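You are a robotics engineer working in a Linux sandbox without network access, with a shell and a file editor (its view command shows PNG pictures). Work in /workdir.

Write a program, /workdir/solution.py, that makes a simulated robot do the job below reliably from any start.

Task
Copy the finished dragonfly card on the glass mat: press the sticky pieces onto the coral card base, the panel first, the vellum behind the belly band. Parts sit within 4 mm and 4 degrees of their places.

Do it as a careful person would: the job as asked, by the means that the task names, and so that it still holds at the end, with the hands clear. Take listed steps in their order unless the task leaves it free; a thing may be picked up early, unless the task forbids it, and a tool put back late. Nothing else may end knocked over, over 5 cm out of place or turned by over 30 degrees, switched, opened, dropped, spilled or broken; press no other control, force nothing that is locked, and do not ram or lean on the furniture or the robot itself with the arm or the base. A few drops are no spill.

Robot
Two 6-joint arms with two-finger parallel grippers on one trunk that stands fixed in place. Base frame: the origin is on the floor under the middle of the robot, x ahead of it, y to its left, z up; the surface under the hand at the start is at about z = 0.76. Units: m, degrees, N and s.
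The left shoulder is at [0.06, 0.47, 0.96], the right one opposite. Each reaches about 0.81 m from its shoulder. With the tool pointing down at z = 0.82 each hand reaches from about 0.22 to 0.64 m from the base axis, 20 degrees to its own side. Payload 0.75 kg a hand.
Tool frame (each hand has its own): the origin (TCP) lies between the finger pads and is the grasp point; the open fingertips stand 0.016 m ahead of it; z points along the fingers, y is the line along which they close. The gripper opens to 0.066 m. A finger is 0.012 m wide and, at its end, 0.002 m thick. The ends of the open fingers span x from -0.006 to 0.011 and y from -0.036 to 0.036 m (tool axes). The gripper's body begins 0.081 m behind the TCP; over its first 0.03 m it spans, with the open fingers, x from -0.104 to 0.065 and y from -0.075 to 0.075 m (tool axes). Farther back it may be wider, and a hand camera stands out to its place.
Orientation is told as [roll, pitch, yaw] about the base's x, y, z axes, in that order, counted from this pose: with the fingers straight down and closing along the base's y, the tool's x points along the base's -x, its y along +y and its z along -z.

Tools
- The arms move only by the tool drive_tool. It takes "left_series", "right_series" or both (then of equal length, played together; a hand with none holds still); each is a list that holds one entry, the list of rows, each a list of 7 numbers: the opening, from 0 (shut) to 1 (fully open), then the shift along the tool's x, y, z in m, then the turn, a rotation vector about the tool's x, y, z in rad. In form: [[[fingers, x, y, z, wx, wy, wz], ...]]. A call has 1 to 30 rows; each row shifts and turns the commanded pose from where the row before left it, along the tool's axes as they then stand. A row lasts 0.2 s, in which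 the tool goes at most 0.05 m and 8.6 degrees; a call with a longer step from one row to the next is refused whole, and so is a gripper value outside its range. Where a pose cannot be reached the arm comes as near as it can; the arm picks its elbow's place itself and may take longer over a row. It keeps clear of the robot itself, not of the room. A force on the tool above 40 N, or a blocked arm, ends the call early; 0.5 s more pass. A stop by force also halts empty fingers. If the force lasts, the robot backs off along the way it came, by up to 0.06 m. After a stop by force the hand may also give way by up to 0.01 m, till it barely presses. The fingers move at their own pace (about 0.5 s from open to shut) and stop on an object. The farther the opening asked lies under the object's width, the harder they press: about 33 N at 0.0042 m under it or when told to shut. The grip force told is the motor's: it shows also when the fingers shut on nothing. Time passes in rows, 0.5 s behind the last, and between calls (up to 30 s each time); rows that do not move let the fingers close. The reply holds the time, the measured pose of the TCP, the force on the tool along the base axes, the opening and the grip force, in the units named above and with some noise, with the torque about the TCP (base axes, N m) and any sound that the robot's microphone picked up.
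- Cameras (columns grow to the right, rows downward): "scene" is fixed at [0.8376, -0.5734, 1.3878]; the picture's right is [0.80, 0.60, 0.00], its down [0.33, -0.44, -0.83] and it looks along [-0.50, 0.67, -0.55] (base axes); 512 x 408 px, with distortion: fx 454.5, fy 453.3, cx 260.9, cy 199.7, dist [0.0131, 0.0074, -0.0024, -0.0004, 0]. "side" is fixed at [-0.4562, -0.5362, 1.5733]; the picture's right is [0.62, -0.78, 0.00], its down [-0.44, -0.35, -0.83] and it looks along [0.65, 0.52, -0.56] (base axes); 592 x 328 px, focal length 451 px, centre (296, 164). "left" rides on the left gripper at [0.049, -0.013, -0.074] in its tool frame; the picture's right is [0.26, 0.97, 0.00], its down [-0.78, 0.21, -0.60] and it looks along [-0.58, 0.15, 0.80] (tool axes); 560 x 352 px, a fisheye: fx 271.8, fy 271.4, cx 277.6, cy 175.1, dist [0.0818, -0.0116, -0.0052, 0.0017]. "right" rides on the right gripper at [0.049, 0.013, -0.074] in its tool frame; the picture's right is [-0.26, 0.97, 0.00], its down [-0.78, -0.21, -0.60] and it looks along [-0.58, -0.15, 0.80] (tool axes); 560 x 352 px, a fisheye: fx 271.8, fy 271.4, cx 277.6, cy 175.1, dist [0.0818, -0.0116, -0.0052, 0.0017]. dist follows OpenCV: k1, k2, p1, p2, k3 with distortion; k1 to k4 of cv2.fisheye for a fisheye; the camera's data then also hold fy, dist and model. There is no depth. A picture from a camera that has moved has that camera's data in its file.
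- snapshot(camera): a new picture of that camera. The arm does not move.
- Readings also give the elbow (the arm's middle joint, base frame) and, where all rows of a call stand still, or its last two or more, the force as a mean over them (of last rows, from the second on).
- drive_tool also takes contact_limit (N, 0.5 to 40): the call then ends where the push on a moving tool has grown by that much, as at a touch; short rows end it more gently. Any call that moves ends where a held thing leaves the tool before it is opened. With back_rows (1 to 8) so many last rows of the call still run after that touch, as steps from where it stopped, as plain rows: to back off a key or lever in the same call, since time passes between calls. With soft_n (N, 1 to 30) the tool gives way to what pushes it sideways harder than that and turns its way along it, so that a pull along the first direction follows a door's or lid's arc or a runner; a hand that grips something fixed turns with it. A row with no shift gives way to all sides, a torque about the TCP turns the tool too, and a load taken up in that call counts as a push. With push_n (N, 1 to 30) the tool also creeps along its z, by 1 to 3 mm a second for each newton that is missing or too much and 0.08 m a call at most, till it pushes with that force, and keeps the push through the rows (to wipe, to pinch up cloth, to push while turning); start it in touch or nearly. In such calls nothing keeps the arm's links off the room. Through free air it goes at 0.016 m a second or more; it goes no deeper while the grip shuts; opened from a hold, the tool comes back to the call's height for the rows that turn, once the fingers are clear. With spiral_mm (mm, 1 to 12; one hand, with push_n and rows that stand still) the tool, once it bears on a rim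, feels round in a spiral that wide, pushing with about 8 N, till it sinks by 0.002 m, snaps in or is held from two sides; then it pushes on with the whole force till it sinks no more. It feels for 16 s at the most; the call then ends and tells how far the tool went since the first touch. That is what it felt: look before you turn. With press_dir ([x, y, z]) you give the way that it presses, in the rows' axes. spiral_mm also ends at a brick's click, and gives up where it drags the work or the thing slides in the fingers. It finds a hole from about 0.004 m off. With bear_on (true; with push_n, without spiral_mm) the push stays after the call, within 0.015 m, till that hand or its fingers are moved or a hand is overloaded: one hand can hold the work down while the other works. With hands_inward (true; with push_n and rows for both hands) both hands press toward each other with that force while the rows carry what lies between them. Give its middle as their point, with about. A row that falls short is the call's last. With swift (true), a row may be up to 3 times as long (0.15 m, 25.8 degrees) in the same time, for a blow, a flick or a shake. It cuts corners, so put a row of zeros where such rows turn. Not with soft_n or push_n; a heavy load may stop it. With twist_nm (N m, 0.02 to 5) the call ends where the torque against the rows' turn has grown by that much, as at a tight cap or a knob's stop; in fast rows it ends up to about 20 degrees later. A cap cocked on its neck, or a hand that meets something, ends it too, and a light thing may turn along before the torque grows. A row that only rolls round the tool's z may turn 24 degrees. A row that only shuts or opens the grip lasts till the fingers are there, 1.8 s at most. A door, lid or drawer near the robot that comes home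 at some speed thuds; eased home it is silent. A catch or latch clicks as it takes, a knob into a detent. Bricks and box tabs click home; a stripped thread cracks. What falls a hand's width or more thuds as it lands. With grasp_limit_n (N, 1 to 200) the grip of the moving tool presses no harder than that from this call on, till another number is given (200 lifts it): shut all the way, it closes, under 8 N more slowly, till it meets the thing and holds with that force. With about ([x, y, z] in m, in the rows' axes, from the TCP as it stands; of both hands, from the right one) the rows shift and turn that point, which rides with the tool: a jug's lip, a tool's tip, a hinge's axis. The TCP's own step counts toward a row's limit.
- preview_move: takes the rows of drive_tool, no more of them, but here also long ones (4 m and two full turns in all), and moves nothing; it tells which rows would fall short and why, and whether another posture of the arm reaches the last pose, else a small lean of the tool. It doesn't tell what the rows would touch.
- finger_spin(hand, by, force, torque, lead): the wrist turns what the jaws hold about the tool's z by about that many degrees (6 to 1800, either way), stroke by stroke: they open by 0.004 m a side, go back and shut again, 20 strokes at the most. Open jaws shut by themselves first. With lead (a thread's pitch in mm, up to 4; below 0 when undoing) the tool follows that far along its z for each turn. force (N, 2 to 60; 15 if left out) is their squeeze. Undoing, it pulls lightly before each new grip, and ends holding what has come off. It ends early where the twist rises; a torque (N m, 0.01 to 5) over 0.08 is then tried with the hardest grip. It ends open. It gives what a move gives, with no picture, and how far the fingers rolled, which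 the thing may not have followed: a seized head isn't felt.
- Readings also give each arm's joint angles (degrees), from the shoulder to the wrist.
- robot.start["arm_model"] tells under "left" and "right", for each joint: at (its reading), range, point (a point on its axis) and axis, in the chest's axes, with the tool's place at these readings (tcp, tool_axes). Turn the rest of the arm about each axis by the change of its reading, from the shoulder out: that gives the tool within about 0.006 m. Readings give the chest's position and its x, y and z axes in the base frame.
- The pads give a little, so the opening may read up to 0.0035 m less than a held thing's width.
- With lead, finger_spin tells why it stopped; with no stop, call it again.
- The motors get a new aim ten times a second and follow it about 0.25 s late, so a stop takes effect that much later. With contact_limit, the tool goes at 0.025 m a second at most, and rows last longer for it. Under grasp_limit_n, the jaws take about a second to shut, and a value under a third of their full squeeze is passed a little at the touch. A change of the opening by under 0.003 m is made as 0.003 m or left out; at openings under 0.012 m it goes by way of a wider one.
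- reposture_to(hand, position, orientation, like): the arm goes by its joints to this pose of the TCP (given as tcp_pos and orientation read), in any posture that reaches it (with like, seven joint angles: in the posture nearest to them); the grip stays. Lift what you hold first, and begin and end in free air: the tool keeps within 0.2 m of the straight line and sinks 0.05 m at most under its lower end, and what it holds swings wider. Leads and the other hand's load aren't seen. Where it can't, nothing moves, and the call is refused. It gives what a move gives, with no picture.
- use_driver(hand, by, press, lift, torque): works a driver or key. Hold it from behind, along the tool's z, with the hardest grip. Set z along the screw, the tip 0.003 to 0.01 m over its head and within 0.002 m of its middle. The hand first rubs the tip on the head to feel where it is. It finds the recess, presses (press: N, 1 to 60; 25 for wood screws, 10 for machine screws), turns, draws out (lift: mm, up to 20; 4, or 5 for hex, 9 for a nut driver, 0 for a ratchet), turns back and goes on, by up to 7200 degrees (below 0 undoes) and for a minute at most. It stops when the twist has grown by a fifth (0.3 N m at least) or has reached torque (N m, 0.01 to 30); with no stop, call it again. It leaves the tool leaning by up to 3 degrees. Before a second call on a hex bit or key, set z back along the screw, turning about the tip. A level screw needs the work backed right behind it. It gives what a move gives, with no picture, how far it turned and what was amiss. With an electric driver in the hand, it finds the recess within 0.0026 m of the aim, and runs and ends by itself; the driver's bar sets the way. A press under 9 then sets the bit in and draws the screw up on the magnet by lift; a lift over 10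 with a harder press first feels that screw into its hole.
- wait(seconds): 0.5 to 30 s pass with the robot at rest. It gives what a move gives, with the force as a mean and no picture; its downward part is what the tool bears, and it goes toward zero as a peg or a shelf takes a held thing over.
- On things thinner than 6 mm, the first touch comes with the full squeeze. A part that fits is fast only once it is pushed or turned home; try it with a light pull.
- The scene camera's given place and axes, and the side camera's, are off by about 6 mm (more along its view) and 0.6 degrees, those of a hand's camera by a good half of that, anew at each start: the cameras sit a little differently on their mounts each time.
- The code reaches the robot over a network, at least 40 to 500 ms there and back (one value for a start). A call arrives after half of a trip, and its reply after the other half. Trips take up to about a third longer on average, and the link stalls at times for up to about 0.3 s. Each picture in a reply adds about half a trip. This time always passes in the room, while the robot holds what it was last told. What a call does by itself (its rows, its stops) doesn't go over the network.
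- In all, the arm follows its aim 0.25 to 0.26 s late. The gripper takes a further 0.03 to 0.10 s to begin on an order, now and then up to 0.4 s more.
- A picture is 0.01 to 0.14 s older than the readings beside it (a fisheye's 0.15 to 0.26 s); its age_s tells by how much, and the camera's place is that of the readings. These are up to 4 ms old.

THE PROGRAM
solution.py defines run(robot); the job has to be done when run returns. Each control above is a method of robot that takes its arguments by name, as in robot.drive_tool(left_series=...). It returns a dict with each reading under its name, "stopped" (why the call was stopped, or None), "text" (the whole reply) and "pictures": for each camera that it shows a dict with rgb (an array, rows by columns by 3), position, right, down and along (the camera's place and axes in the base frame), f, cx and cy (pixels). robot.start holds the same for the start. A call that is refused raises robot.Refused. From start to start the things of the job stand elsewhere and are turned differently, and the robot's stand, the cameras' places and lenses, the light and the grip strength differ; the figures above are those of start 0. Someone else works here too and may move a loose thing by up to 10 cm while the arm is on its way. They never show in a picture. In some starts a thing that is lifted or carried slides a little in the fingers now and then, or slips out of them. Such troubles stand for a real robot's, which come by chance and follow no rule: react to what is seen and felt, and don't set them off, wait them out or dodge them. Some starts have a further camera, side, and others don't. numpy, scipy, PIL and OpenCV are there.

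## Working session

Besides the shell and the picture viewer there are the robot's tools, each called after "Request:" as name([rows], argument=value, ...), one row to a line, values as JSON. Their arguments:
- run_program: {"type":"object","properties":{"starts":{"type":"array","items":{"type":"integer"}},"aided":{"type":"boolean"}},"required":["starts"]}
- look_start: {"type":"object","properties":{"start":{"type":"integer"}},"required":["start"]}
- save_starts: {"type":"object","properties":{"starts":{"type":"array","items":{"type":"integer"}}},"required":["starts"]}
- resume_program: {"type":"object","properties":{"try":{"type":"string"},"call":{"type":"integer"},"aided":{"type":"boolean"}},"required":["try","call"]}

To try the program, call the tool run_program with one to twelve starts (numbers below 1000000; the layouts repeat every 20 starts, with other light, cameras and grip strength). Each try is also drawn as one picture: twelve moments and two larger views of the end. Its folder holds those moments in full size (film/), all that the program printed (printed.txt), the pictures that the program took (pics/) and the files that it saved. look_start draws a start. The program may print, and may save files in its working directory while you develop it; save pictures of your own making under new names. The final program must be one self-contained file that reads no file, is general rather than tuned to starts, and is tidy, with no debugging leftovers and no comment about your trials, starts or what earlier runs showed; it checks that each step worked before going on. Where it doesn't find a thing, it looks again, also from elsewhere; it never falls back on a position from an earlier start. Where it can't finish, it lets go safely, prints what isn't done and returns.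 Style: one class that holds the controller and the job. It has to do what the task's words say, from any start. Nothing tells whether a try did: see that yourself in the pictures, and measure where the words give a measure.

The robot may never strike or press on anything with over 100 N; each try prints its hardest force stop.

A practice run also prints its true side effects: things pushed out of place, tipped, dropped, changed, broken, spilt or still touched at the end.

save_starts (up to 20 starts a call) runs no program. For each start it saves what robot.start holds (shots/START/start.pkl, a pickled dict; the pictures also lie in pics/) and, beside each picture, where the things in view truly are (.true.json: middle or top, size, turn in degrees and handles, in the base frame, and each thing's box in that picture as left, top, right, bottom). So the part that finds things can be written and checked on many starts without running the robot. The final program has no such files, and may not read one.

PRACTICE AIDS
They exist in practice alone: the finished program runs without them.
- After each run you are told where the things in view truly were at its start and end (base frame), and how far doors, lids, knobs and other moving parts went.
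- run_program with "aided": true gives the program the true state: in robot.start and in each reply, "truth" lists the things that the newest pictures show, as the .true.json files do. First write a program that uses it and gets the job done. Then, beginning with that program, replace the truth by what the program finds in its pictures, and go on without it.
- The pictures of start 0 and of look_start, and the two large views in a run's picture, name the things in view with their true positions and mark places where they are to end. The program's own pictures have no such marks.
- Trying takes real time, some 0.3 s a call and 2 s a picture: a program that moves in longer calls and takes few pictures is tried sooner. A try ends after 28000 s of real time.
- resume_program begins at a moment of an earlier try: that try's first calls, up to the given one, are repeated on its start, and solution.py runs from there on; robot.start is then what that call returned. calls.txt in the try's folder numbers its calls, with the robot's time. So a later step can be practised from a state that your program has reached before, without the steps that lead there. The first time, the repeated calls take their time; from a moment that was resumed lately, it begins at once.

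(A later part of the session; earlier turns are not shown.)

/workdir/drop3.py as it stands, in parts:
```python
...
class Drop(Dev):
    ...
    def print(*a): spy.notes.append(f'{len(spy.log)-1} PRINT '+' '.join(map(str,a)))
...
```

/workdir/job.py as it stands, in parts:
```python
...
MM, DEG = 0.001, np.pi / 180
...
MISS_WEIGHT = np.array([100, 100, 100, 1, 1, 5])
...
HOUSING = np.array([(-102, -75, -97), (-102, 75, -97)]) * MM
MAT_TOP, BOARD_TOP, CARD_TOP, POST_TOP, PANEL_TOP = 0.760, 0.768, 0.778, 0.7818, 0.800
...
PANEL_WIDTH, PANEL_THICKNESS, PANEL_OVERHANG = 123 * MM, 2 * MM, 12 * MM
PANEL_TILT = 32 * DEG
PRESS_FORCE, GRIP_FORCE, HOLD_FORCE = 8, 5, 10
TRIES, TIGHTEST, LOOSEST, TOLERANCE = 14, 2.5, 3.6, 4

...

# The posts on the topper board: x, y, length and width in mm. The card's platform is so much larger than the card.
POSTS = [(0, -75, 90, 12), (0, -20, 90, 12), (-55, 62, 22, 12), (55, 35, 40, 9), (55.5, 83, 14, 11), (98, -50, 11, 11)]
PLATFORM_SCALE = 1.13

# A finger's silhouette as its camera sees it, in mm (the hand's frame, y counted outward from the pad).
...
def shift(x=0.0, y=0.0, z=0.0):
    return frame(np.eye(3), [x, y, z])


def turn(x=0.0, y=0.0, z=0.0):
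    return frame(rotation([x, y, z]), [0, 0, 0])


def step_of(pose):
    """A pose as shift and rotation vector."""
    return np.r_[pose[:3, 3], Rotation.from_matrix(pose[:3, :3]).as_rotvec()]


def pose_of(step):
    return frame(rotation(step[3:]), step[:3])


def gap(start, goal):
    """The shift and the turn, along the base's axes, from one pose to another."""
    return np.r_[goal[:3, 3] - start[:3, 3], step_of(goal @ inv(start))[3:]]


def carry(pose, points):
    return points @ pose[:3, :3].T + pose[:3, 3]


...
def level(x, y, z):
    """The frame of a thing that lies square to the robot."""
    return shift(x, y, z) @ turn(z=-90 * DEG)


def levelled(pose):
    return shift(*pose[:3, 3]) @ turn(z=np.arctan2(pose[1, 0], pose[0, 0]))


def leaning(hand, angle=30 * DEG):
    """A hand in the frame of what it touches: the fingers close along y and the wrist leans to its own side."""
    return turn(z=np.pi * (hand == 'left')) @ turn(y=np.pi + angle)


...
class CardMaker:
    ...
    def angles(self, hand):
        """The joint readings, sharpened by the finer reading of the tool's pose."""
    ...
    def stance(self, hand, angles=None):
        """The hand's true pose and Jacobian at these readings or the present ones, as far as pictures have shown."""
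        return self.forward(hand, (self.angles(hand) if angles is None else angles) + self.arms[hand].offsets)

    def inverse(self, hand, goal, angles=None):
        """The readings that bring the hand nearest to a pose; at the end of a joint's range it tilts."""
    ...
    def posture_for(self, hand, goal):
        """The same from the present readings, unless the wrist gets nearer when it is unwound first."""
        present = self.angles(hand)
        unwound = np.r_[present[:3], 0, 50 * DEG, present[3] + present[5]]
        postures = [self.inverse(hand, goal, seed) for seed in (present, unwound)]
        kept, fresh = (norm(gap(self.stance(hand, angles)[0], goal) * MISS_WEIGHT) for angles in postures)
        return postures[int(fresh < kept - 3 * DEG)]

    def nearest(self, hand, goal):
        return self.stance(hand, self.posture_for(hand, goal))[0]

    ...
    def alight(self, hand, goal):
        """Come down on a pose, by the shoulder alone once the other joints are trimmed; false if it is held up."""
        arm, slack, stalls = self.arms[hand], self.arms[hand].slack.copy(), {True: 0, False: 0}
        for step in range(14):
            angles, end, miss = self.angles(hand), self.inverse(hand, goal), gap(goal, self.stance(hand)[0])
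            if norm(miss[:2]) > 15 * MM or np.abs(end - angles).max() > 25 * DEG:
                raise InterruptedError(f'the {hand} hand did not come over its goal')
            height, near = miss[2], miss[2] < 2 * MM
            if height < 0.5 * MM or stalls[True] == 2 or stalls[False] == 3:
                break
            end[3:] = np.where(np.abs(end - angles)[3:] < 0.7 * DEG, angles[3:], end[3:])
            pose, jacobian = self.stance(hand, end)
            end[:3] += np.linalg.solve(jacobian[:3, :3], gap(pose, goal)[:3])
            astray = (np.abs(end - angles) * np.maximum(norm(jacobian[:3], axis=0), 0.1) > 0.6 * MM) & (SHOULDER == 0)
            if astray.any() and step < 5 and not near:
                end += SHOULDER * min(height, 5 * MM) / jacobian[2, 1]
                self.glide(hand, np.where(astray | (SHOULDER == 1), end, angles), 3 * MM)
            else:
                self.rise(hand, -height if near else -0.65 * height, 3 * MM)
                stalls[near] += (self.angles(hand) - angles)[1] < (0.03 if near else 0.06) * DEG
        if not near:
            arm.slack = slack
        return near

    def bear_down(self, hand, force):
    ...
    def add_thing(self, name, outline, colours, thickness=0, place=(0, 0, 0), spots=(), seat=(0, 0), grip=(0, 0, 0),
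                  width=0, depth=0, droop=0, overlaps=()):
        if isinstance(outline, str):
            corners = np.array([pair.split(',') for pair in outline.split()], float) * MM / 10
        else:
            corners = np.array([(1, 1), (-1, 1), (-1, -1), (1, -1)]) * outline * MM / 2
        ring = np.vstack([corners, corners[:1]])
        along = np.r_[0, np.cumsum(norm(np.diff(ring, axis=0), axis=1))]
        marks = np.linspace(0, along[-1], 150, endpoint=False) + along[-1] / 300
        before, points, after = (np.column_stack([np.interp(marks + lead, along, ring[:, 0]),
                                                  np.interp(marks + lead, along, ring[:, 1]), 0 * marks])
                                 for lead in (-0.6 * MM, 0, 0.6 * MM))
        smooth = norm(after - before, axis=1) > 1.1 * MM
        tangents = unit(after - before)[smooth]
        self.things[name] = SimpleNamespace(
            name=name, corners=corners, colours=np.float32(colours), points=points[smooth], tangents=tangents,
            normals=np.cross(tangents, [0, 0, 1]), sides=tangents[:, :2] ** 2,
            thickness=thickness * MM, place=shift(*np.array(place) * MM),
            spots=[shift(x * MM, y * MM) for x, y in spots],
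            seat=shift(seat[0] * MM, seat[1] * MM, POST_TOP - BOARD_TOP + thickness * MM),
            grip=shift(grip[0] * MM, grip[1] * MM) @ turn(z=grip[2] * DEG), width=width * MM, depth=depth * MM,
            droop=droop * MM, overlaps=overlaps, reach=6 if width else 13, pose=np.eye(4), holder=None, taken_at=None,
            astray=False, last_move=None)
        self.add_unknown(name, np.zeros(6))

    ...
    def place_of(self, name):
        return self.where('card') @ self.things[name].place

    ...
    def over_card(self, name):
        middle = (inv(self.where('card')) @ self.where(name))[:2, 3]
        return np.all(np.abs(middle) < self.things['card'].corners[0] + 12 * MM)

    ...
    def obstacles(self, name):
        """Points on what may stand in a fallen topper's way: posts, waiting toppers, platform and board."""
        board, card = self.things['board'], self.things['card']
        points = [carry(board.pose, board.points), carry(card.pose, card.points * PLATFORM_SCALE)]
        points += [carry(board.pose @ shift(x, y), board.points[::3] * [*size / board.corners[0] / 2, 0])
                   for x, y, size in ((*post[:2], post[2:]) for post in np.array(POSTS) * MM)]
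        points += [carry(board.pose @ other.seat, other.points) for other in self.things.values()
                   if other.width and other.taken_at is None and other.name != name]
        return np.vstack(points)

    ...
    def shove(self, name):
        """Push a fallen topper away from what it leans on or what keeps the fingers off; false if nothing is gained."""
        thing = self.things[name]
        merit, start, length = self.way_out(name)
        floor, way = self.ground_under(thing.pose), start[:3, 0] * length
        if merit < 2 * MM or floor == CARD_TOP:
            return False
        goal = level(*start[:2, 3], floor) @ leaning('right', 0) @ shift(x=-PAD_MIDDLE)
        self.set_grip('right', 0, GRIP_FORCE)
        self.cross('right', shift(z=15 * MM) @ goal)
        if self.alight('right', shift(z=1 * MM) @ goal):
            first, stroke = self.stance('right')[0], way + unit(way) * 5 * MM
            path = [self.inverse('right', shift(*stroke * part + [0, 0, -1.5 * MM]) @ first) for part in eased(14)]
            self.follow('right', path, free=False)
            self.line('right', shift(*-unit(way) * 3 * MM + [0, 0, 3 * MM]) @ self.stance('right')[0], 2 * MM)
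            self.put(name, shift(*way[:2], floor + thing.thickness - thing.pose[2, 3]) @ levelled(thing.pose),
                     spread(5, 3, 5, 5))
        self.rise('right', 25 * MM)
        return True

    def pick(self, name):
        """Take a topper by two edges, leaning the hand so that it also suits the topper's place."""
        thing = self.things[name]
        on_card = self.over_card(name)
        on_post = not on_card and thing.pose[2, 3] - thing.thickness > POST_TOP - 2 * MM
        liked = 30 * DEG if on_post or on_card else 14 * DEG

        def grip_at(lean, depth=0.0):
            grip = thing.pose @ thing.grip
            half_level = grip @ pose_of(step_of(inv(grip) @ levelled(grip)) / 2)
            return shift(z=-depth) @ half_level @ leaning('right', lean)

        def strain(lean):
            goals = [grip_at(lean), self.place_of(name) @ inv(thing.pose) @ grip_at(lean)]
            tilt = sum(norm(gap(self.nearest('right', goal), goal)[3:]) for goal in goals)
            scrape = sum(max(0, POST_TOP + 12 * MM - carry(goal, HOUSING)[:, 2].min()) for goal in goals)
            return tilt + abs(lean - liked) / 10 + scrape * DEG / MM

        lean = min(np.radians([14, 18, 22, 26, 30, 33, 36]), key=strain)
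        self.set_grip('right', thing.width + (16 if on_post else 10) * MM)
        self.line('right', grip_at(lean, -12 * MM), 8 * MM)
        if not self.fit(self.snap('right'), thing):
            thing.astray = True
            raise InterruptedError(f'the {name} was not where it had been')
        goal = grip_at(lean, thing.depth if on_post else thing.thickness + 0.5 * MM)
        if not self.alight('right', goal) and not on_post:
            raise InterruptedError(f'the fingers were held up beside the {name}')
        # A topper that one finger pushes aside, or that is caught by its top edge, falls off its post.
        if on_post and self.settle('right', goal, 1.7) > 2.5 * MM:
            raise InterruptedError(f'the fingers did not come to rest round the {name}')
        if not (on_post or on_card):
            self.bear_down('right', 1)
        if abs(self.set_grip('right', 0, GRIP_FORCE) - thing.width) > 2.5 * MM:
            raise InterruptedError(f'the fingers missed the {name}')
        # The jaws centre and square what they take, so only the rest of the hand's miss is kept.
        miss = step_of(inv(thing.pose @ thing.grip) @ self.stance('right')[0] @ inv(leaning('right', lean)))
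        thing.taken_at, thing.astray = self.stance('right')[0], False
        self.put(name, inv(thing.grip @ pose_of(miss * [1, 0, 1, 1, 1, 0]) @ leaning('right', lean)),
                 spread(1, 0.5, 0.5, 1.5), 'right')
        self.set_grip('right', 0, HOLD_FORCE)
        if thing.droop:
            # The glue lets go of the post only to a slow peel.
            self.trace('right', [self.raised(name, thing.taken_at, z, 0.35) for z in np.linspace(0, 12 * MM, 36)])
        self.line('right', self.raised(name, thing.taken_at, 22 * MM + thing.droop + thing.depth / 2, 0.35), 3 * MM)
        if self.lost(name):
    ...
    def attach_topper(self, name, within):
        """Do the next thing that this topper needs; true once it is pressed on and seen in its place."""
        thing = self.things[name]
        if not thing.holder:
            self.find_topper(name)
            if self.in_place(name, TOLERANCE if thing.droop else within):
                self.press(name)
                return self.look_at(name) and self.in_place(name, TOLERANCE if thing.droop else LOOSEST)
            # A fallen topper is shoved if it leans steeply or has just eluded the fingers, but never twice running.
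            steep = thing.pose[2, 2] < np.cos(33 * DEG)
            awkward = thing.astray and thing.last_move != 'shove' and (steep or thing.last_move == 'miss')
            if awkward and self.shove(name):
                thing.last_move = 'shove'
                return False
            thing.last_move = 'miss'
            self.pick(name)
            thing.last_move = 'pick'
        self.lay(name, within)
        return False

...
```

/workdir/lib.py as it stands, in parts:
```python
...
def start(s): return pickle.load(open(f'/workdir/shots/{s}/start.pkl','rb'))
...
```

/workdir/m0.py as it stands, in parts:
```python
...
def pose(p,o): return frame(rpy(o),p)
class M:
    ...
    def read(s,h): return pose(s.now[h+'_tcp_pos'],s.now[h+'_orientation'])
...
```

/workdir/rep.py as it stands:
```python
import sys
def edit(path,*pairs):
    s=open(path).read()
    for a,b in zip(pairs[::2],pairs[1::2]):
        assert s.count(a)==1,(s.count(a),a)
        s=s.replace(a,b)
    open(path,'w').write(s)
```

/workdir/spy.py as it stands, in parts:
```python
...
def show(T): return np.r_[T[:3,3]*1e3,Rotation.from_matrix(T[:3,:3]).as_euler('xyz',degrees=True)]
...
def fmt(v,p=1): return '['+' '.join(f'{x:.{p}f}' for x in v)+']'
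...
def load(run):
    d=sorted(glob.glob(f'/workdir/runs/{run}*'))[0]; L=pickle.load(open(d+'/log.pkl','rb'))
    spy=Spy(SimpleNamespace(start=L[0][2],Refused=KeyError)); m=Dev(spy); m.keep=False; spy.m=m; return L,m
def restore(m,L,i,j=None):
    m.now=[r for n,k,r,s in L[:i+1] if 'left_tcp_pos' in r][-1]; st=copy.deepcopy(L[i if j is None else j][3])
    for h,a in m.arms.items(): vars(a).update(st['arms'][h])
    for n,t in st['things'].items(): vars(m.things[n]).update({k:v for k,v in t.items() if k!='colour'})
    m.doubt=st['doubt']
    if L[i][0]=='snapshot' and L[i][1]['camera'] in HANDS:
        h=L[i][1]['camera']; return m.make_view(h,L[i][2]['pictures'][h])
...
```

View /workdir/runs/063_start35/film.png

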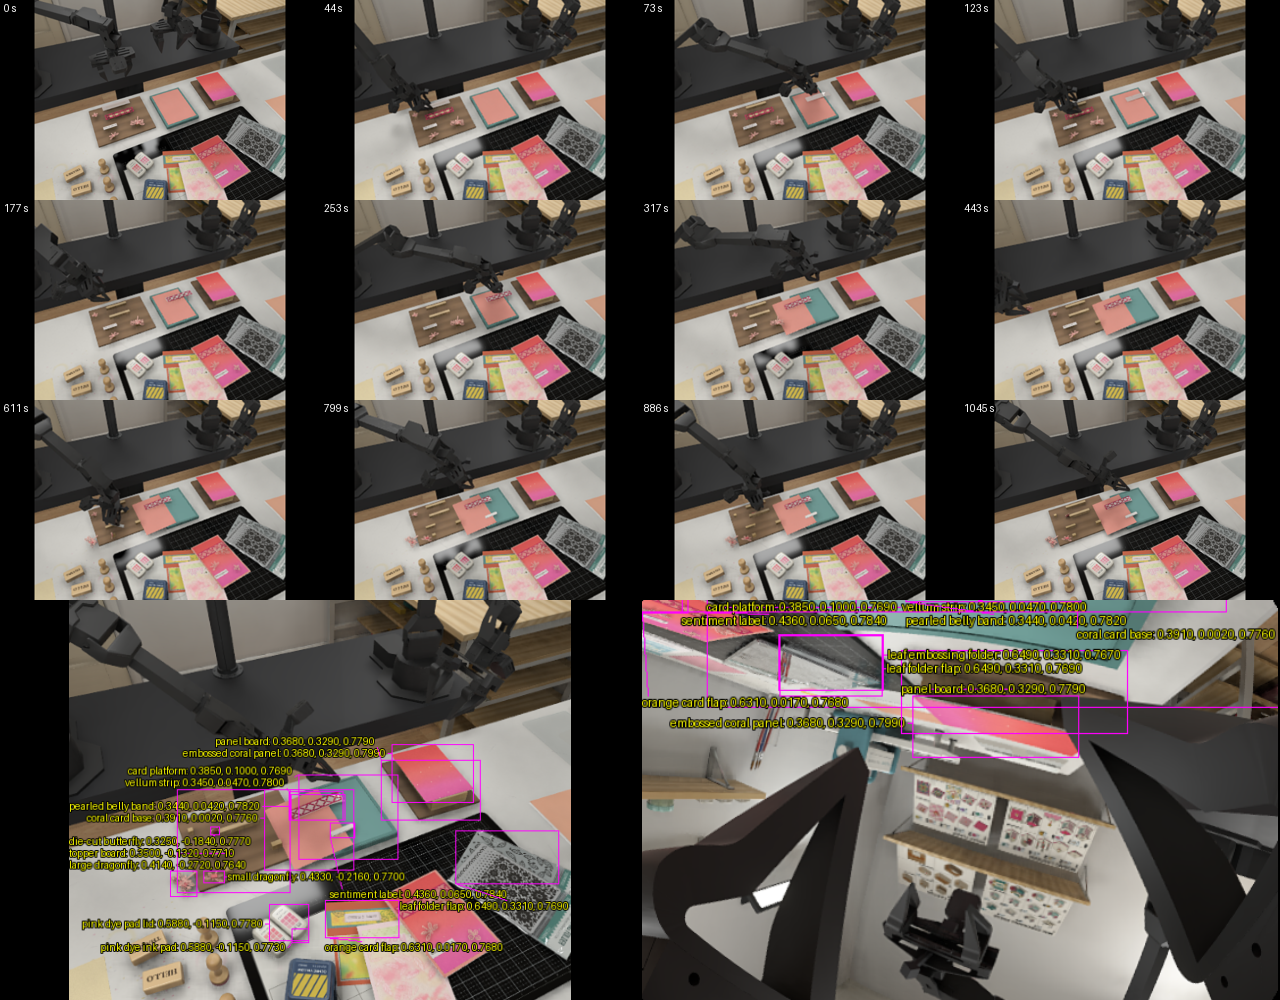

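```bash
cd /workdir && d=runs/063_start35; grep -v "  grip\|FAIL 0" $d/notes.txt | awk '$1>=84 && $1<=136' | cut -c1-150; grep "PRINT" $d/notes.txt | head -3;  grep -h "DRAW\|DREW\|stroke" runs/063_start*/notes.txt | python -c "
import sys,re
o=''
for l in sys.stdin:
    l=l.strip()
    if 'DRAW' in l: print(o); o=re.sub(r'DRAW (\w{5})\w*( dragonfly)?',r'\1',l); o=re.sub(r'T\[.*, (0\.\d+)\]',r'z\1',o)
    elif 'stroke' in l: o+=' | hand '+l.split('] ')[1]+']'
    elif 'DREW' in l: o+=' => '+l[l.index('['):].split('T')[0]+' '.join(l.split()[-2:])
print(o)" | sed 's/\.0//g'
```

```text
86   fit r band FAIL -1.00 [513.1 40.3 782.5 0.0 0.0 -90.0] d [0.0 0.0 0.0 0.0 0.0 0.0] T[0.343, 0.151, 0.78] -90.0 t1
86   fit r band FAIL -1.00 [520.1 13.7 782.5 0.0 0.0 -180.0] d [0.0 0.0 0.0 0.0 0.0 0.0] T[0.343, 0.151, 0.78] -90.0 t1
86   fit r band FAIL -1.00 [515.9 41.7 766.7 0.0 0.0 -90.0] d [0.0 0.0 0.0 0.0 0.0 0.0] T[0.343, 0.151, 0.78] -90.0 t1
88   fit r band FAIL -1.00 [518.6 -149.9 782.5 0.0 0.0 -86.9] d [0.0 0.0 0.0 0.0 0.0 -0.0] T[0.343, 0.151, 0.78] -90.0 t1
88   fit r band FAIL -1.00 [521.4 -148.5 766.7 0.0 0.0 -86.9] d [0.0 0.0 0.0 0.0 0.0 -0.0] T[0.343, 0.151, 0.78] -90.0 t1
88   fit r band FAIL -1.00 [517.2 -123.3 782.5 0.0 0.0 -86.9] d [0.0 0.0 0.0 0.0 0.0 -0.0] T[0.343, 0.151, 0.78] -90.0 t1
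88   fit r band FAIL -1.00 [520.0 -116.3 766.7 0.0 0.0 -86.9] d [0.0 0.0 0.0 0.0 0.0 -0.0] T[0.343, 0.151, 0.78] -90.0 t1
88   fit r band FAIL -1.00 [517.2 -107.9 782.5 0.0 0.0 -86.9] d [0.0 0.0 0.0 0.0 0.0 -0.0] T[0.343, 0.151, 0.78] -90.0 t1
88   fit r band FAIL -1.00 [520.0 -131.7 766.7 0.0 0.0 -86.9] d [0.0 0.0 0.0 0.0 0.0 -0.0] T[0.343, 0.151, 0.78] -90.0 t1
90   fit r band FAIL -1.00 [223.7 -96.9 782.5 0.0 0.0 -90.0] d [0.0 0.0 0.0 0.0 0.0 0.0] T[0.343, 0.151, 0.78] -90.0 t1
90   fit r band FAIL -1.00 [218.1 -95.5 766.7 0.0 0.0 -90.0] d [0.0 0.0 0.0 0.0 0.0 0.0] T[0.343, 0.151, 0.78] -90.0 t1
92   fit r band FAIL -1.00 [313.2 -180.1 782.5 0.0 0.0 -80.5] d [0.0 0.0 0.0 0.0 0.0 0.0] T[0.343, 0.151, 0.78] -90.0 t1
92   fit r band FAIL -1.00 [334.2 -180.1 782.5 0.0 0.0 -109.1] d [0.0 0.0 0.0 0.0 0.0 -0.0] T[0.343, 0.151, 0.78] -90.0 t1
92   fit r band FAIL -1.00 [317.4 -166.1 766.7 0.0 0.0 -96.4] d [0.0 0.0 0.0 0.0 0.0 0.0] T[0.343, 0.151, 0.78] -90.0 t1
92   fit r band FAIL -1.00 [332.8 -160.5 782.5 0.0 0.0 -112.3] d [0.0 0.0 0.0 0.0 0.0 -0.0] T[0.343, 0.151, 0.78] -90.0 t1
92   fit r band FAIL -1.00 [395.6 -240.2 766.7 0.0 0.0 -180.0] d [0.0 0.0 0.0 0.0 0.0 0.0] T[0.343, 0.151, 0.78] -90.0 t1
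92   fit r band FAIL -1.00 [363.4 -240.2 766.7 0.0 0.0 -180.0] d [0.0 0.0 0.0 0.0 0.0 0.0] T[0.343, 0.151, 0.78] -90.0 t1
94   fit r band ok 0.99 [342.3 151.5 783.8 -0.8 1.0 -90.1] d [-0.1 -0.1 1.3 -0.8 1.0 -0.1] T[0.343, 0.151, 0.78] -90.0 t1
96   fit r card ok 0.90 [383.8 101.3 778.0 -0.0 0.0 -89.7] d [0.1 -0.2 0.0 -0.0 -0.0 0.1] T[0.385, 0.1, 0.777] -90.0 t0
96   fit r band ok 1.00 [341.9 151.8 780.1 1.9 0.8 -89.9] d [0.1 -1.2 -3.3 2.6 -0.2 0.2] T[0.343, 0.151, 0.78] -90.0 t1
96  in_place band False [-50.8 2.3 -1.1 1.9 0.8 -0.2]
96 pick band t=218
99   fit r band ok 1.00 [341.9 151.7 780.0 1.9 0.7 -89.9] d [0.0 -0.1 -0.1 0.0 -0.1 0.0] T[0.343, 0.151, 0.78] -90.0 t1
106   alight 7 [-0.8 0.1 1.2 0.2 0.1 0.0] True
109 STOPPED stopped in row 4 (right hand): the held thing left the tool; the commanded pose is now the measured one
109 PRINT Working on the band: stopped in row 4 (right hand): the held thing left the tool; the commanded pose is now the measured one.
109 RECOVER
111 find_topper band t=243
114   fit r band ok 1.00 [341.4 151.0 780.8 -1.7 -1.2 -90.0] d [-0.9 -0.1 -1.7 -1.7 -1.2 -0.0] T[0.343, 0.15, 0.779] -91.0 t0
116   fit r card ok 0.90 [384.1 101.3 778.0 -0.0 0.0 -89.8] d [-0.2 0.1 0.0 -0.0 -0.0 -0.1] T[0.385, 0.1, 0.777] -90.0 t0
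116   fit r band ok 1.00 [341.2 150.9 779.1 1.6 0.2 -90.4] d [-0.0 0.0 -1.7 3.2 1.4 -0.4] T[0.343, 0.15, 0.779] -91.0 t0
116  in_place band False [-49.8 1.3 -2.2 1.6 0.2 -0.6]
116 DRAW band 3.1 [51.8 -30.3] T[0.343, 0.15, 0.779] -91.0 t0
116 DREW band [0.0 0.0 0.0] T[0.343, 0.15, 0.779] -91.0 t0
116 pick band t=251
119   fit r band ok 0.94 [341.2 151.0 779.0 1.3 0.1 -90.4] d [-0.0 -0.0 -0.0 -0.2 -0.1 -0.0] T[0.343, 0.15, 0.779] -91.0 t0
129   alight 10 [-0.7 -0.6 0.3 -0.3 0.4 -0.0] True
132 lay band t=279
133 STOPPED stopped in row 11 (right hand): the held thing left the tool; the commanded pose is now the measured one
133 PRINT Working on the band: stopped in row 11 (right hand): the held thing left the tool; the commanded pose is now the measured one.
133 RECOVER
135 find_topper band t=286
30 PRINT Working on the vellum: stopped in row 10 (right hand): the held thing left the tool; the commanded pose is now the measured one.
109 PRINT Working on the band: stopped in row 4 (right hand): the held thing left the tool; the commanded pose is now the measured one.
133 PRINT Working on the band: stopped in row 11 (right hand): the held thing left the tool; the commanded pose is now the measured one.

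59 DRAW band 12 [-19.9 1.7] z0.778 -95 t43 | hand [-24.1 1.8 -1.8] => [-20 2 -9] -93 t0
143 large 14.7 [-50.9 -10.8] z0.77 -94 t22 | hand [-53.5 -13.3 -2.3] => [-42 -14 -3] -56 t19
261 small 24.1 [-26.2 9.9] z0.779 -96 t38 | hand [-25.7 7.9 0.7] => [-18 13 -4] -114 t27
406 butte 7.6 [59.5 -7.9] z0.762 -68 t0 | hand [63.1 -7.1 -1.7] => [57 -5 0] -59 t0
123 large 15.3 [14.9 49.8] z0.773 -91 t12 => [0 0 0] -91 t12
158 large 16.4 [15 49.8] z0.773 -91 t12 => [2 0 0] -89 t12
197 large 16.6 [13.2 50.3] z0.773 -89 t12 => [3 3 2] -85 t16
234 large 13.5 [9.6 51.1] z0.775 -85 t16 => [0 0 0] -84 t16
335 small 18.2 [-20 0.7] z0.777 -92 t35 | hand [-23.5 1.7 0.2] => [-13 4 -7] -112 t0
116 DRAW band 3.1 [51.8 -30.3] z0.779 -91 t0 => [0 0 0] -91 t0
222 label 7.5 [-1.3 52] z0.783 -89 t0
240 label 10 [2.1 -27.9] z0.775 -115 t65 | hand [2 -32.9 -0.8] => [11 -5 -6] -114 t180
382 butte 16.9 [-2.5 -43.9] z0.776 -82 t57 | hand [-3.2 -47.7 -2.7] => [3 -30 -1] -54 t53
180 label 15.1 [-24.5 13.5] z0.781 -88 t25 | hand [-24.1 12.6 -0.1] => [-24 6 -12] -96 t180
349 butte 3.6 [10.6 34.4] z0.77 28 t0 => [0 0 0] 28 t0
235 small 18.2 [-7.8 18.4] z0.77 -83 t0 | hand [-6.9 20.1 -1] => [-7 14 0] -74 t0
300 butte 18.8 [28 0.9] z0.776 -73 t52 | hand [31.7 3 -1.9] => [24 4 -6] -60 t0
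390 butte 13.4 [4.6 51.8] z0.77 -81 t0 | hand [6.8 59.2 -1] => [-7 29 0] -29 t1
423 butte 17.5 [-1.1 36] z0.77 -29 t1 | hand [-0.1 41.7 -1.1] => [-10 19 0] 18 t0
121 large 14.3 [-59.4 -8.6] z0.77 -81 t22 | hand [-59.8 -12.1 -1] => [-54 -19 -8] -65 t6
153 large 4.9 [16.2 -11.8] z0.762 -65 t6 | hand [19.4 -10.7 2.8] => [2 -2 0] -69 t0
229 label 2.8 [5.1 10.9] z0.769 -85 t180 | hand [7.2 15.7 -2.8] => [0 0 0] -84 t180
267 label 3.1 [5.1 10.8] z0.769 -84 t180 | hand [8.3 15.5 -1.3] => [2 2 0] -84 t180
392 small 16.8 [-4.7 43.8] z0.77 -83 t0 | hand [-3.9 48.4 -1.4] => [-9 46 0] -76 t0
461 butte 8.6 [8.1 -59.5] z0.775 -84 t43 | hand [9.9 -66.1 -2.7] => [6 -63 -5] -70 t0
107 large 17.4 [-57.3 -18] z0.77 -87 t22 => [1 -1 0] -87 t21
147 large 17.3 [-49.4 -16.3] z0.769 -87 t20 | hand [-55.1 -17.9 1.5] => [-39 -22 -7] -50 t1
271 small 17.2 [-10.9 -50.8] z0.775 -86 t36 | hand [-13.6 -55.2 0.2] => [-2 -42 -5] -3 t0
57 DRAW band 14 [-14.7 -13.5] z0.777 -92 t40 | hand [-20 -15.3 -0.1] => [-12 -5 -8] -89 t0
99 DRAW band 7.2 [-6 -10.4] z0.769 -89 t0 | hand [-9.9 -15.8 -1.6] => [0 0 0] -89 t0
144 DRAW band 8.5 [-6 -10.4] z0.769 -89 t0 | hand [-8.5 -13.6 -0.7] => [0 0 0] -89 t0
184 DRAW band 10.4 [0.1 20] z0.769 -89 t0 | hand [2.9 26.5 -0.7] => [-1 21 0] -88 t0
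403 small 16.7 [9.8 17.4] z0.774 -88 t26 | hand [13.2 21.3 -1.4] => [13 15 -4] -93 t0
483 butte 18.5 [0.4 28] z0.775 -110 t50 | hand [0.3 33.7 -2.5] => [7 29 -5] -162 t0
525 butte -0.6 [-2.1 -11.8] z0.77 -159 t0 => [0 0 0] -159 t0
544 butte -0.6 [-1.2 -11.9] z0.77 -155 t0 => [0 0 0] -155 t0
566 butte -0.6 [-7.2 -9.6] z0.77 -141 t0 => [0 0 0] -141 t0
590 butte -0.6 [-8.8 -8.1] z0.77 -137 t0 => [0 0 0] -137 t0
608 butte -0.6 [-3.6 -11.5] z0.77 -137 t0 => [0 0 0] -137 t0
144 large 18.7 [-36 1.5] z0.783 -77 t36 | hand [-34.9 0.4 1.3] => [-46 -5 -6] -72 t20
183 large 4.4 [10.7 -5.5] z0.777 -72 t20 | hand [16 -7.8 -1.3] => [2 -17 -2] -82 t24
224 large 25.3 [-9.1 34.8] z0.773 -75 t17 | hand [-9.8 39.5 -2.1] => [-8 32 -3] -65 t6
287 label 4.7 [11.5 -3.5] z0.765 -77 t40 | hand [16.2 -4.6 -1.3] => [2 1 -4] -77 t0
324 label 1.9 [10.1 -6.4] z0.761 -77 t0 => [0 0 0] -77 t0
344 label 0.7 [10.1 -6.4] z0.761 -77 t0 => [0 0 0] -77 t0
366 label -0.5 [10.2 -6.4] z0.761 -77 t0 => [0 0 0] -77 t0
385 label -2.2 [10.1 -6.4] z0.761 -77 t0 => [0 0 0] -77 t0
410 label -4.3 [10.1 -6.4] z0.761 -77 t0 => [0 0 0] -77 t0
427 label -4.1 [10.2 -6.4] z0.761 -77 t0 => [0 0 0] -77 t0
507 small 4.6 [-34.3 -39.1] z0.772 -86 t16 => [1 1 1] -86 t16
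601 butte 4.7 [1.1 -44] z0.774 -75 t38 | hand [2.9 -47.2 -0] => [14 -13 -4] 18 t0
158 label 11.4 [-14.3 13.9] z0.769 -89 t0 | hand [-16.9 16.8 -1.5] => [-3 2 0] -89 t0
197 label 12.1 [-14.2 14.1] z0.769 -89 t0 | hand [-18.5 16.8 -0.6] => [-9 1 0] -89 t0
329 small 8.2 [-19.1 -5.8] z0.769 -91 t31 | hand [-20.9 -8.8 -0.3] => [-17 -9 -7] -95 t0
```

```bash
cd /workdir && f(){ grep -v "FAIL\|fit r card\|find_topper\|RECOVER\|in_place" runs/063_start$1/notes.txt | awk -v a=$2 -v b=$3 '$1>=a && $1<=b' | sed 's/ d \[[^]]*\]//; s/Working on the//' | cut -c1-130; echo; }; f 42 488 545; f 37 428 460; f 43 296 345; f 34 100 150
```

```text
493   alight 7 [-0.4 1.9 -0.1 0.4 0.2 -0.0] True
494   stroke [0.5 33.0 -1.5] [0.3 33.7 -2.5] [-6.9, -7.3, 2.6]
496 DREW butterfly [7.0 29.0 -5.0] T[0.367, -0.17, 0.77] -162.0 t0
497   grip r 66.0 -> 0.066 0.0
500   fit r butterfly ok 0.98 [362.2 -173.0 783.4 -2.7 1.8 -164.0] T[0.367, -0.17, 0.77] -162.0 t0
502   fit r butterfly ok 0.96 [365.3 -173.2 778.4 -0.0 0.2 -163.7] T[0.367, -0.17, 0.77] -162.0 t0
502 pick butterfly t=1001
503   grip r 28.5 -> 0.0291 0.0
505   fit r butterfly ok 0.94 [365.4 -172.4 777.3 -0.9 0.0 -163.6] T[0.367, -0.17, 0.77] -162.0 t0
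518   alight 13 [5.5 4.1 5.4 32.2 2.5 -0.2] False
518 PRINT  butterfly: the fingers were held up beside the butterfly.
519   grip r 36.6 -> 0.035 0.0
521   grip r 66.0 -> 0.0655 0.0
523   fit r butterfly ok 1.00 [366.0 -171.7 785.0 1.0 -6.2 -159.4] T[0.368, -0.17, 0.77] -159.0 t0
525   fit r butterfly ok 1.00 [365.9 -171.5 777.2 -2.1 -0.5 -160.3] T[0.368, -0.17, 0.77] -159.0 t0
525 DRAW butterfly -0.6 [-2.1 -11.8] T[0.368, -0.17, 0.77] -159.0 t0
525 DREW butterfly [0.0 0.0 0.0] T[0.368, -0.17, 0.77] -159.0 t0
525 pick butterfly t=1049
526   grip r 28.5 -> 0.0286 0.0
528   fit r butterfly ok 1.00 [364.6 -171.4 776.0 -2.4 -0.4 -159.9] T[0.368, -0.17, 0.77] -159.0 t0
537   alight 9 [5.5 5.0 7.4 30.4 2.2 0.6] False
537 PRINT  butterfly: the fingers were held up beside the butterfly.
538   grip r 36.4 -> 0.0352 0.0
540   grip r 66.0 -> 0.066 0.1
542   fit r butterfly ok 1.00 [365.1 -171.6 786.2 -2.0 1.1 -155.5] T[0.368, -0.169, 0.77] -155.0 t0
544   fit r butterfly ok 1.00 [365.3 -171.1 777.2 -1.9 -0.2 -155.6] T[0.368, -0.169, 0.77] -155.0 t0
544 DRAW butterfly -0.6 [-1.2 -11.9] T[0.368, -0.169, 0.77] -155.0 t0
544 DREW butterfly [0.0 0.0 0.0] T[0.368, -0.169, 0.77] -155.0 t0
544 pick butterfly t=1090
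545   grip r 28.5 -> 0.0291 0.0

434   alight 8 [0.0 1.8 -0.9 0.4 0.3 -0.1] True
435   stroke [-1.2 41.0 -1.5] [-0.1 41.7 -1.1] [-7.6, -10.1, 2.7]
437 DREW butterfly [-10.0 19.0 0.0] T[0.341, -0.108, 0.77] 18.0 t0
438   grip r 66.0 -> 0.0654 0.1
441   fit r butterfly ok 0.91 [342.0 -106.8 782.3 3.5 -0.6 17.3] T[0.341, -0.108, 0.77] 18.0 t0
443   fit r butterfly ok 0.99 [340.6 -106.5 776.5 2.7 -2.9 18.2] T[0.341, -0.108, 0.77] 18.0 t0
443 pick butterfly t=881
444   grip r 28.5 -> 0.0285 0.0
446   fit r butterfly ok 0.98 [340.7 -106.4 775.1 0.4 -3.5 18.3] T[0.341, -0.108, 0.77] 18.0 t0
458   alight 12 [4.7 2.9 8.7 0.5 1.0 -3.1] False
458 PRINT  butterfly: the fingers were held up beside the butterfly.
458 give_up t=908
459   grip r 36.2 -> 0.0354 0.1

297 DREW label [2.0 1.0 -4.0] T[0.423, -0.131, 0.761] -77.0 t0
298   grip r 66.0 -> 0.0661 0.0
301   fit r label ok 0.97 [420.6 -135.7 771.3 -6.4 -7.6 -78.1] T[0.423, -0.131, 0.761] -77.0 t0
303   fit r label ok 1.00 [422.3 -135.0 762.5 1.3 1.2 -77.6] T[0.423, -0.131, 0.761] -77.0 t0
303 pick label t=637
304   grip r 23.0 -> 0.0235 0.0
306   fit r label ok 1.00 [422.6 -134.6 762.6 -0.1 0.0 -77.5] T[0.423, -0.131, 0.761] -77.0 t0
316   alight 10 [4.2 2.1 7.7 1.3 1.1 -2.3] False
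316 PRINT  label: the fingers were held up beside the label.
317   grip r 32.1 -> 0.0319 0.1
319   grip r 66.0 -> 0.0658 0.0
322   fit r label ok 1.00 [421.6 -134.1 769.7 -8.7 -6.5 -77.9] T[0.424, -0.131, 0.761] -77.0 t0
324   fit r label ok 1.00 [422.3 -134.1 763.3 3.9 -1.2 -77.3] T[0.424, -0.131, 0.761] -77.0 t0
324 DRAW label 1.9 [10.1 -6.4] T[0.424, -0.131, 0.761] -77.0 t0
324 DREW label [0.0 0.0 0.0] T[0.424, -0.131, 0.761] -77.0 t0
324 pick label t=676
325   grip r 23.0 -> 0.0227 0.1
327   fit r label ok 0.88 [422.9 -134.1 763.3 2.8 -0.2 -77.5] T[0.424, -0.131, 0.761] -77.0 t0
336   alight 9 [3.8 2.3 8.5 0.9 -0.1 -1.0] False
336 PRINT  label: the fingers were held up beside the label.
337   grip r 31.0 -> 0.0308 0.0
339   grip r 66.0 -> 0.0658 0.0
342   fit r label ok 1.00 [422.0 -134.0 771.1 -9.6 -5.5 -77.8] T[0.424, -0.131, 0.761] -77.0 t0
344   fit r label ok 1.00 [423.3 -134.4 763.9 2.2 0.6 -77.5] T[0.424, -0.131, 0.761] -77.0 t0
344 DRAW label 0.7 [10.1 -6.4] T[0.424, -0.131, 0.761] -77.0 t0
344 DREW label [0.0 0.0 0.0] T[0.424, -0.131, 0.761] -77.0 t0
344 pick label t=715
345   grip r 23.0 -> 0.023 0.1

100   fit r large dragonfly ok 0.95 [388.2 -91.0 780.2 1.5 5.7 -91.4] T[0.385, -0.089, 0.773] -91.0 t12
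102   fit r large dragonfly ok 1.00 [387.9 -90.7 775.4 -0.2 12.0 -91.6] T[0.385, -0.089, 0.773] -91.0 t12
102 pick large dragonfly t=220
103   grip r 56.5 -> 0.0561 0.0
105   fit r large dragonfly ok 0.98 [387.9 -90.7 775.2 -0.4 11.9 -91.6] T[0.385, -0.089, 0.773] -91.0 t12
115   alight 10 [1.6 3.1 3.9 0.9 0.2 -1.3] False
115 PRINT  large dragonfly: the fingers were held up beside the large dragonfly.
116   grip r 64.1 -> 0.0639 0.0
118   grip r 66.0 -> 0.0639 0.1
121   fit r large dragonfly ok 0.95 [388.6 -91.2 780.7 1.0 4.2 -91.4] T[0.385, -0.089, 0.773] -91.0 t12
123   fit r large dragonfly ok 0.97 [388.0 -90.9 775.7 -0.2 11.9 -91.6] T[0.385, -0.089, 0.773] -91.0 t12
123 DRAW large dragonfly 15.3 [14.9 49.8] T[0.385, -0.089, 0.773] -91.0 t12
124   grip r 0.0 -> 0.0 0.0
132   alight 6 [2.2 2.0 6.0 0.2 -0.3 0.1] False
133 DREW large dragonfly [0.0 0.0 0.0] T[0.385, -0.089, 0.773] -91.0 t12
134   grip r 66.0 -> 0.066 0.2
137   fit r large dragonfly ok 0.96 [388.9 -90.9 779.9 0.5 5.6 -91.7] T[0.385, -0.089, 0.773] -91.0 t12
139   fit r large dragonfly ok 1.00 [388.2 -90.6 775.7 -0.3 12.3 -91.8] T[0.385, -0.089, 0.773] -91.0 t12
139 pick large dragonfly t=297
140   grip r 56.5 -> 0.0561 0.1
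142   fit r large dragonfly ok 1.00 [388.2 -90.6 775.4 -0.5 12.0 -91.8] T[0.385, -0.089, 0.773] -91.0 t12
150   alight 8 [2.3 2.4 4.0 0.6 -0.0 -1.1] False
150 PRINT  large dragonfly: the fingers were held up beside the large dragonfly.
```

```bash
cd /workdir && python - <<'EOF'
from rep import edit
edit('job.py',
'''"""Come down on a pose, by the shoulder alone once the other joints are trimmed; false if it is held up."""
        arm, slack, stalls = self.arms[hand], self.arms[hand].slack.copy(), {True: 0, False: 0}
''','''"""Come down on a pose, by the shoulder alone once the other joints are trimmed; gives the height left."""
        slack, stalls = self.arms[hand].slack.copy(), []
''',
"stalls[True] == 2 or stalls[False] == 3:","stalls.count('near') == 2 or stalls.count('high') == 3:",
"""                stalls[near] += (self.angles(hand) - angles)[1] < (0.03 if near else 0.06) * DEG
        if not near:
            arm.slack = slack
        return near
""","""                if (self.angles(hand) - angles)[1] < (0.03 if near else 0.06) * DEG:
                    stalls.append('near' if near else 'high')
        if not near:
            # The hand is held up by something, which must not be learnt as friction.
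            self.arms[hand].slack = slack
        return height
""",
"""        if not self.alight('right', goal) and not on_post:
""","""        if self.alight('right', goal) > max(thing.thickness, 3 * MM):
""",
"        if self.alight('right', shift(z=1 * MM) @ goal):\n","        if self.alight('right', shift(z=1 * MM) @ goal) < 2 * MM:\n",
"""        points += [carry(board.pose @ shift(x, y), board.points[::3] * [*size / board.corners[0] / 2, 0])
                   for x, y, size in ((*post[:2], post[2:]) for post in np.array(POSTS) * MM)]
""","""        square = board.points[::3] / [*(2 * board.corners[0]), 1]
        points += [carry(board.pose, square * [length, width, 0] + [x, y, 0])
                   for x, y, length, width in np.array(POSTS) * MM]
""",
"""            awkward = thing.astray and thing.last_move != 'shove' and (steep or thing.last_move == 'miss')
            if awkward and self.shove(name):
                thing.last_move = 'shove'
                return False
            thing.last_move = 'miss'
            self.pick(name)
            thing.last_move = 'pick'
""","""            awkward = thing.tried == 'pick' or steep and thing.tried != 'shove'
            if thing.astray and awkward and self.shove(name):
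                return False
            self.pick(name)
""",
"astray=False, last_move=None)","astray=False, tried=None)",
"""        goal = level(*start[:2, 3], floor)""","""        thing.tried = 'shove'
        goal = level(*start[:2, 3], floor)""",
"""        on_card = self.over_card(name)
        on_post""","""        thing.tried, on_card = 'pick', self.over_card(name)
        on_post""",
"thing.taken_at, thing.astray = self.stance('right')[0], False","thing.taken_at, thing.astray, thing.tried = self.stance('right')[0], False, None",
"np.radians([14, 18, 22, 26, 30, 33, 36])","np.radians([2, 8, 14, 18, 22, 26, 30, 33, 36])",
"""# The posts on the topper board: x, y, length and width in mm. The card's platform is so much larger than the card.
""","""# The posts on the topper board: x, y, length and width in mm.
""","PLATFORM_SCALE = 1.13\n","",
"PANEL_TILT = 32 * DEG\n","PANEL_TILT = 32 * DEG\nPLATFORM_SCALE = 1.13\n")
EOF
cat > t104.py <<'EOF'
exec(open('job.py').read()); exec(open('spy.py').read())
import collections,multiprocessing as mp,os,sys
def do(run):
    L,m=load(run); out=[]
    for l in open(f'runs/{run}/notes.txt'):
        w=l.split()
        if len(w)>1 and w[1]=='pick':
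            name=' '.join(w[2:-1]); restore(m,L,int(w[0]),int(w[0])+1); self=m; thing=m.things[name]
            on_card=self.over_card(name); on_post = not on_card and thing.pose[2, 3] - thing.thickness > POST_TOP - 2 * MM
            liked = 30 * DEG if on_post or on_card else 14 * DEG
            def grip_at(lean, depth=0.0):
                grip = thing.pose @ thing.grip
                half_level = grip @ pose_of(step_of(inv(grip) @ levelled(grip)) / 2)
                return shift(z=-depth) @ half_level @ leaning('right', lean)
            def strain(lean):
                goals = [grip_at(lean), self.place_of(name) @ inv(thing.pose) @ grip_at(lean)]
                tilt = sum(norm(gap(self.nearest('right', goal), goal)[3:]) for goal in goals)
                scrape = sum(max(0, POST_TOP + 12 * MM - carry(goal, HOUSING)[:, 2].min()) for goal in goals)
                return tilt + abs(lean - liked) / 10 + scrape * DEG / MM
            ls=[2,8,14,18,22,26,30,33,36]; s=[strain(a*DEG)/DEG for a in ls]
            out.append((name[:5],'post' if on_post else 'card' if on_card else 'low',ls[np.argmin(s)],round(show(thing.pose)[5]),fmt(s,0),run,w[0]))
    return out
runs=[d[5:] for a in sys.argv[1:] for d in sorted(glob.glob(f'runs/{a}*')) if os.path.exists(d+'/log.pkl')]
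with mp.Pool(2) as p: R=sum(p.map(do,runs),[])
print(sorted(collections.Counter(r[:3] for r in R).items()))
for r in [r for r in R if r[2]<14][:14]: print(*r)
EOF
time python t104.py 060 063_start42 063_start37; awk 'length>120' job.py; python -m pyflakes job.py
```

```text
[(('band', 'low', 14), 5), (('band', 'post', 30), 14), (('butte', 'low', 14), 4), (('butte', 'low', 18), 3), (('butte', 'low', 33), 1), (('butte', 'low', 36), 3), (('butte', 'post', 30), 8), (('butte', 'post', 36), 7), (('label', 'low', 14), 2), (('label', 'low', 18), 1), (('label', 'post', 26), 1), (('label', 'post', 30), 14), (('large', 'low', 22), 1), (('large', 'low', 26), 1), (('large', 'post', 30), 8), (('large', 'post', 33), 1), (('large', 'post', 36), 5), (('small', 'card', 30), 1), (('small', 'low', 14), 3), (('small', 'low', 18), 4), (('small', 'post', 30), 15), (('vellu', 'post', 30), 14)]
real	0m10.244s
user	0m14.338s
sys	0m0.682s
python3.13: No module named pyflakes
```

```bash
cd /workdir && cat > t105.py <<'EOF'
exec(open('job.py').read()); exec(open('spy.py').read())
L,m=load('063_start42'); restore(m,L,502,503); t=m.things['butterfly']; P=t.pose.copy()
for yaw in (-200,-180,-160,-140,-120,-60,-30,0,30):
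    t.pose=shift(*P[:3,3])@turn(z=yaw*DEG); o=[]
    for lean in (-14,2,14,30):
        g=t.pose@t.grip@leaning('right',lean*DEG); a=m.posture_for('right',g); n=m.stance('right',a)[0]
        o.append('%d: %.0f h%.0f'%(lean,norm(gap(n,g)[3:])/DEG,(carry(n,HOUSING)[:,2].min()-POST_TOP)/MM)+(fmt(a/DEG,0) if lean==14 else ''))
    print(yaw,' | '.join(o))
EOF
python t105.py
```

```text
-200 -14: 32 h60 | 2: 37 h64 | 14: 45 h67[36 22 130 106 15 172] | 30: 58 h71
-180 -14: 33 h51 | 2: 33 h48 | 14: 39 h50[36 22 127 86 15 172] | 30: 50 h54
-160 -14: 32 h50 | 2: 29 h37 | 14: 31 h38[36 22 125 66 15 172] | 30: 41 h40
-140 -14: 27 h59 | 2: 24 h39 | 14: 22 h33[38 22 123 46 15 172] | 30: 29 h33
-120 -14: 19 h78 | 2: 15 h58 | 14: 13 h39[40 22 121 26 17 172] | 30: 17 h37
-60 -14: 0 h115 | 2: 0 h90 | 14: 0 h66[39 25 111 20 34 117] | 30: 0 h30
-30 -14: 0 h115 | 2: 0 h90 | 14: 0 h66[37 29 105 21 44 86] | 30: 0 h30
0 -14: 0 h115 | 2: 0 h90 | 14: 0 h66[38 32 98 18 54 60] | 30: 0 h30
30 -14: 0 h115 | 2: 0 h90 | 14: 0 h66[40 35 92 12 62 36] | 30: 0 h30
```

```bash
cd /workdir && python - <<'EOF'
from rep import edit
edit('job.py',
"np.radians([2, 8, 14, 18, 22, 26, 30, 33, 36])","np.radians([14, 18, 22, 26, 30, 33, 36])",
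'''        """The same from the present readings, unless the wrist gets nearer when it is unwound first."""
        present = self.angles(hand)
        unwound = np.r_[present[:3], 0, 50 * DEG, present[3] + present[5]]
        postures = [self.inverse(hand, goal, seed) for seed in (present, unwound)]
        kept, fresh = (norm(gap(self.stance(hand, angles)[0], goal) * MISS_WEIGHT) for angles in postures)
        return postures[int(fresh < kept - 3 * DEG)]
''','''        """The same from the present readings, unless the wrist gets nearer unwound, or wound the other way round."""
        present = self.angles(hand)
        roll = present[3] + present[5]
        others = [np.r_[present[:3], 0, 50 * DEG, angle] for angle in (roll, -np.copysign(np.pi, roll))]
        postures = [self.inverse(hand, goal, seed) for seed in (present, *others)]
        misses = [norm(gap(self.stance(hand, angles)[0], goal) * MISS_WEIGHT) for angles in postures]
        return postures[np.argmin(misses + np.radians([0, 3, 12]))]
''')
EOF
python t105.py; time python t104.py 060; cat > t106.py <<'EOF'
exec(open('job.py').read()); exec(open('spy.py').read())
import multiprocessing as mp,os,sys,time
def do(run):
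    L,m=load(run); out=[]; n=0
    for i in range(4,len(L)-2,3):
        if L[i][0]!='drive_tool' or L[i+1][0]!='drive_tool': continue
        hand=[k for k in L[i+1][1] if k.endswith('_series')][0][:-7]
        restore(m,L,i+1); goal=m.stance(hand)[0]; q=m.angles(hand); restore(m,L,i,i+1); n+=1
        a=m.posture_for(hand,goal)
        if np.abs(a-q).max()>20*DEG: out.append((run,i,hand,fmt(q/DEG,0),fmt(a/DEG,0)))
    return out
runs=[d[5:] for d in sorted(glob.glob('runs/060*'))]
with mp.Pool(2) as p: print(sum(p.map(do,runs),[]))
EOF
time python t106.py
```

```text
-200 -14: 0 h115 | 2: 0 h90 | 14: 0 h66[51 31 100 -15 52 -66] | 30: 0 h30
-180 -14: 0 h115 | 2: 0 h90 | 14: 0 h66[51 29 104 -18 45 -83] | 30: 0 h30
-160 -14: 0 h115 | 2: 0 h90 | 14: 0 h66[50 27 109 -18 38 -103] | 30: 0 h30
-140 -14: 0 h115 | 2: 0 h90 | 14: 0 h66[49 25 112 -15 32 -126] | 30: 0 h30
-120 -14: 0 h115 | 2: 0 h90 | 14: 0 h66[46 24 114 -7 27 -154] | 30: 4 h28
-60 -14: 0 h115 | 2: 0 h90 | 14: 0 h66[39 25 111 20 34 117] | 30: 0 h30
-30 -14: 0 h115 | 2: 0 h90 | 14: 0 h66[37 29 105 21 44 86] | 30: 0 h30
0 -14: 0 h115 | 2: 0 h90 | 14: 0 h66[38 32 98 18 54 60] | 30: 0 h30
30 -14: 0 h115 | 2: 0 h90 | 14: 0 h66[40 35 92 12 62 36] | 30: 0 h30
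[(('band', 'post', 30), 12), (('butte', 'post', 30), 7), (('butte', 'post', 36), 5), (('label', 'post', 30), 12), (('large', 'post', 30), 7), (('large', 'post', 33), 1), (('large', 'post', 36), 4), (('small', 'card', 30), 1), (('small', 'low', 18), 1), (('small', 'post', 30), 13), (('vellu', 'post', 30), 12)]
[]
real	0m7.829s
user	0m14.616s
sys	0m0.339s

real	0m4.767s
user	0m9.071s
sys	0m0.184s
```

```bash
cd /workdir && sed -i 's/out.append((name\[:5\],.post. if on_post else .card. if on_card else .low.,ls\[np.argmin(s)\],/out.append((name[:5],"post" if on_post else "card" if on_card else "low",(ls[np.argmin(s)],int(m.posture_for("right",grip_at(ls[np.argmin(s)]*DEG))[5]>0)),/; s/ls=\[2,8,14/ls=[14/; s/if r\[2\]<14/if r[2][1]==0/' t104.py && python t104.py 058 060 057 056 055 054 2>&1 | tail -12 | cut -c1-900; cp job.py job_v14.py; cat job.py spy.py > solution.py; python -c "import solution"
```

```text
[(('band', 'card', (26, 1)), 2), (('band', 'card', (30, 1)), 24), (('band', 'low', (14, 1)), 20), (('band', 'low', (18, 1)), 2), (('band', 'post', (30, 1)), 70), (('butte', 'low', (14, 1)), 2), (('butte', 'low', (18, 0)), 2), (('butte', 'low', (18, 1)), 2), (('butte', 'low', (22, 0)), 4), (('butte', 'low', (22, 1)), 3), (('butte', 'low', (26, 0)), 3), (('butte', 'low', (26, 1)), 5), (('butte', 'low', (30, 1)), 4), (('butte', 'low', (33, 1)), 5), (('butte', 'low', (36, 1)), 2), (('butte', 'post', (30, 1)), 26), (('butte', 'post', (36, 1)), 20), (('label', 'card', (30, 0)), 1), (('label', 'card', (30, 1)), 1), (('label', 'low', (14, 1)), 29), (('label', 'low', (18, 1)), 9), (('label', 'low', (22, 1)), 1), (('label', 'low', (26, 1)), 3), (('label', 'low', (30, 1)), 4), (('label', 'low', (33, 1)), 9), (('label', 'post', (26, 1)), 1), (('label', 'post', (30, 1)), 67), (('label',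 'post', (36, 
label card (30, 0) 179 [2 1 1 0 0 6 21] 057_start50 371
butte low (26, 0) -95 [8 9 7 6 13 21 29] 056_start36 110
butte low (26, 0) -94 [6 8 8 4 11 18 26] 056_start36 121
butte low (22, 0) -95 [10 10 6 7 16 23 31] 056_start36 132
butte low (26, 0) -95 [6 8 8 4 9 17 25] 056_start36 143
butte low (18, 0) -133 [41 35 40 46 53 59 57] 056_start37 236
butte low (18, 0) -123 [37 32 32 39 45 50 54] 056_start37 265
butte low (22, 0) -122 [48 32 31 37 43 48 53] 056_start37 284
butte low (22, 0) -122 [47 44 31 38 44 49 53] 056_start37 336
butte low (22, 0) -123 [37 31 30 36 42 47 52] 056_start37 392
label post (36, 0) 179 [32 27 21 18 16 15 14] 056_start46 367
```

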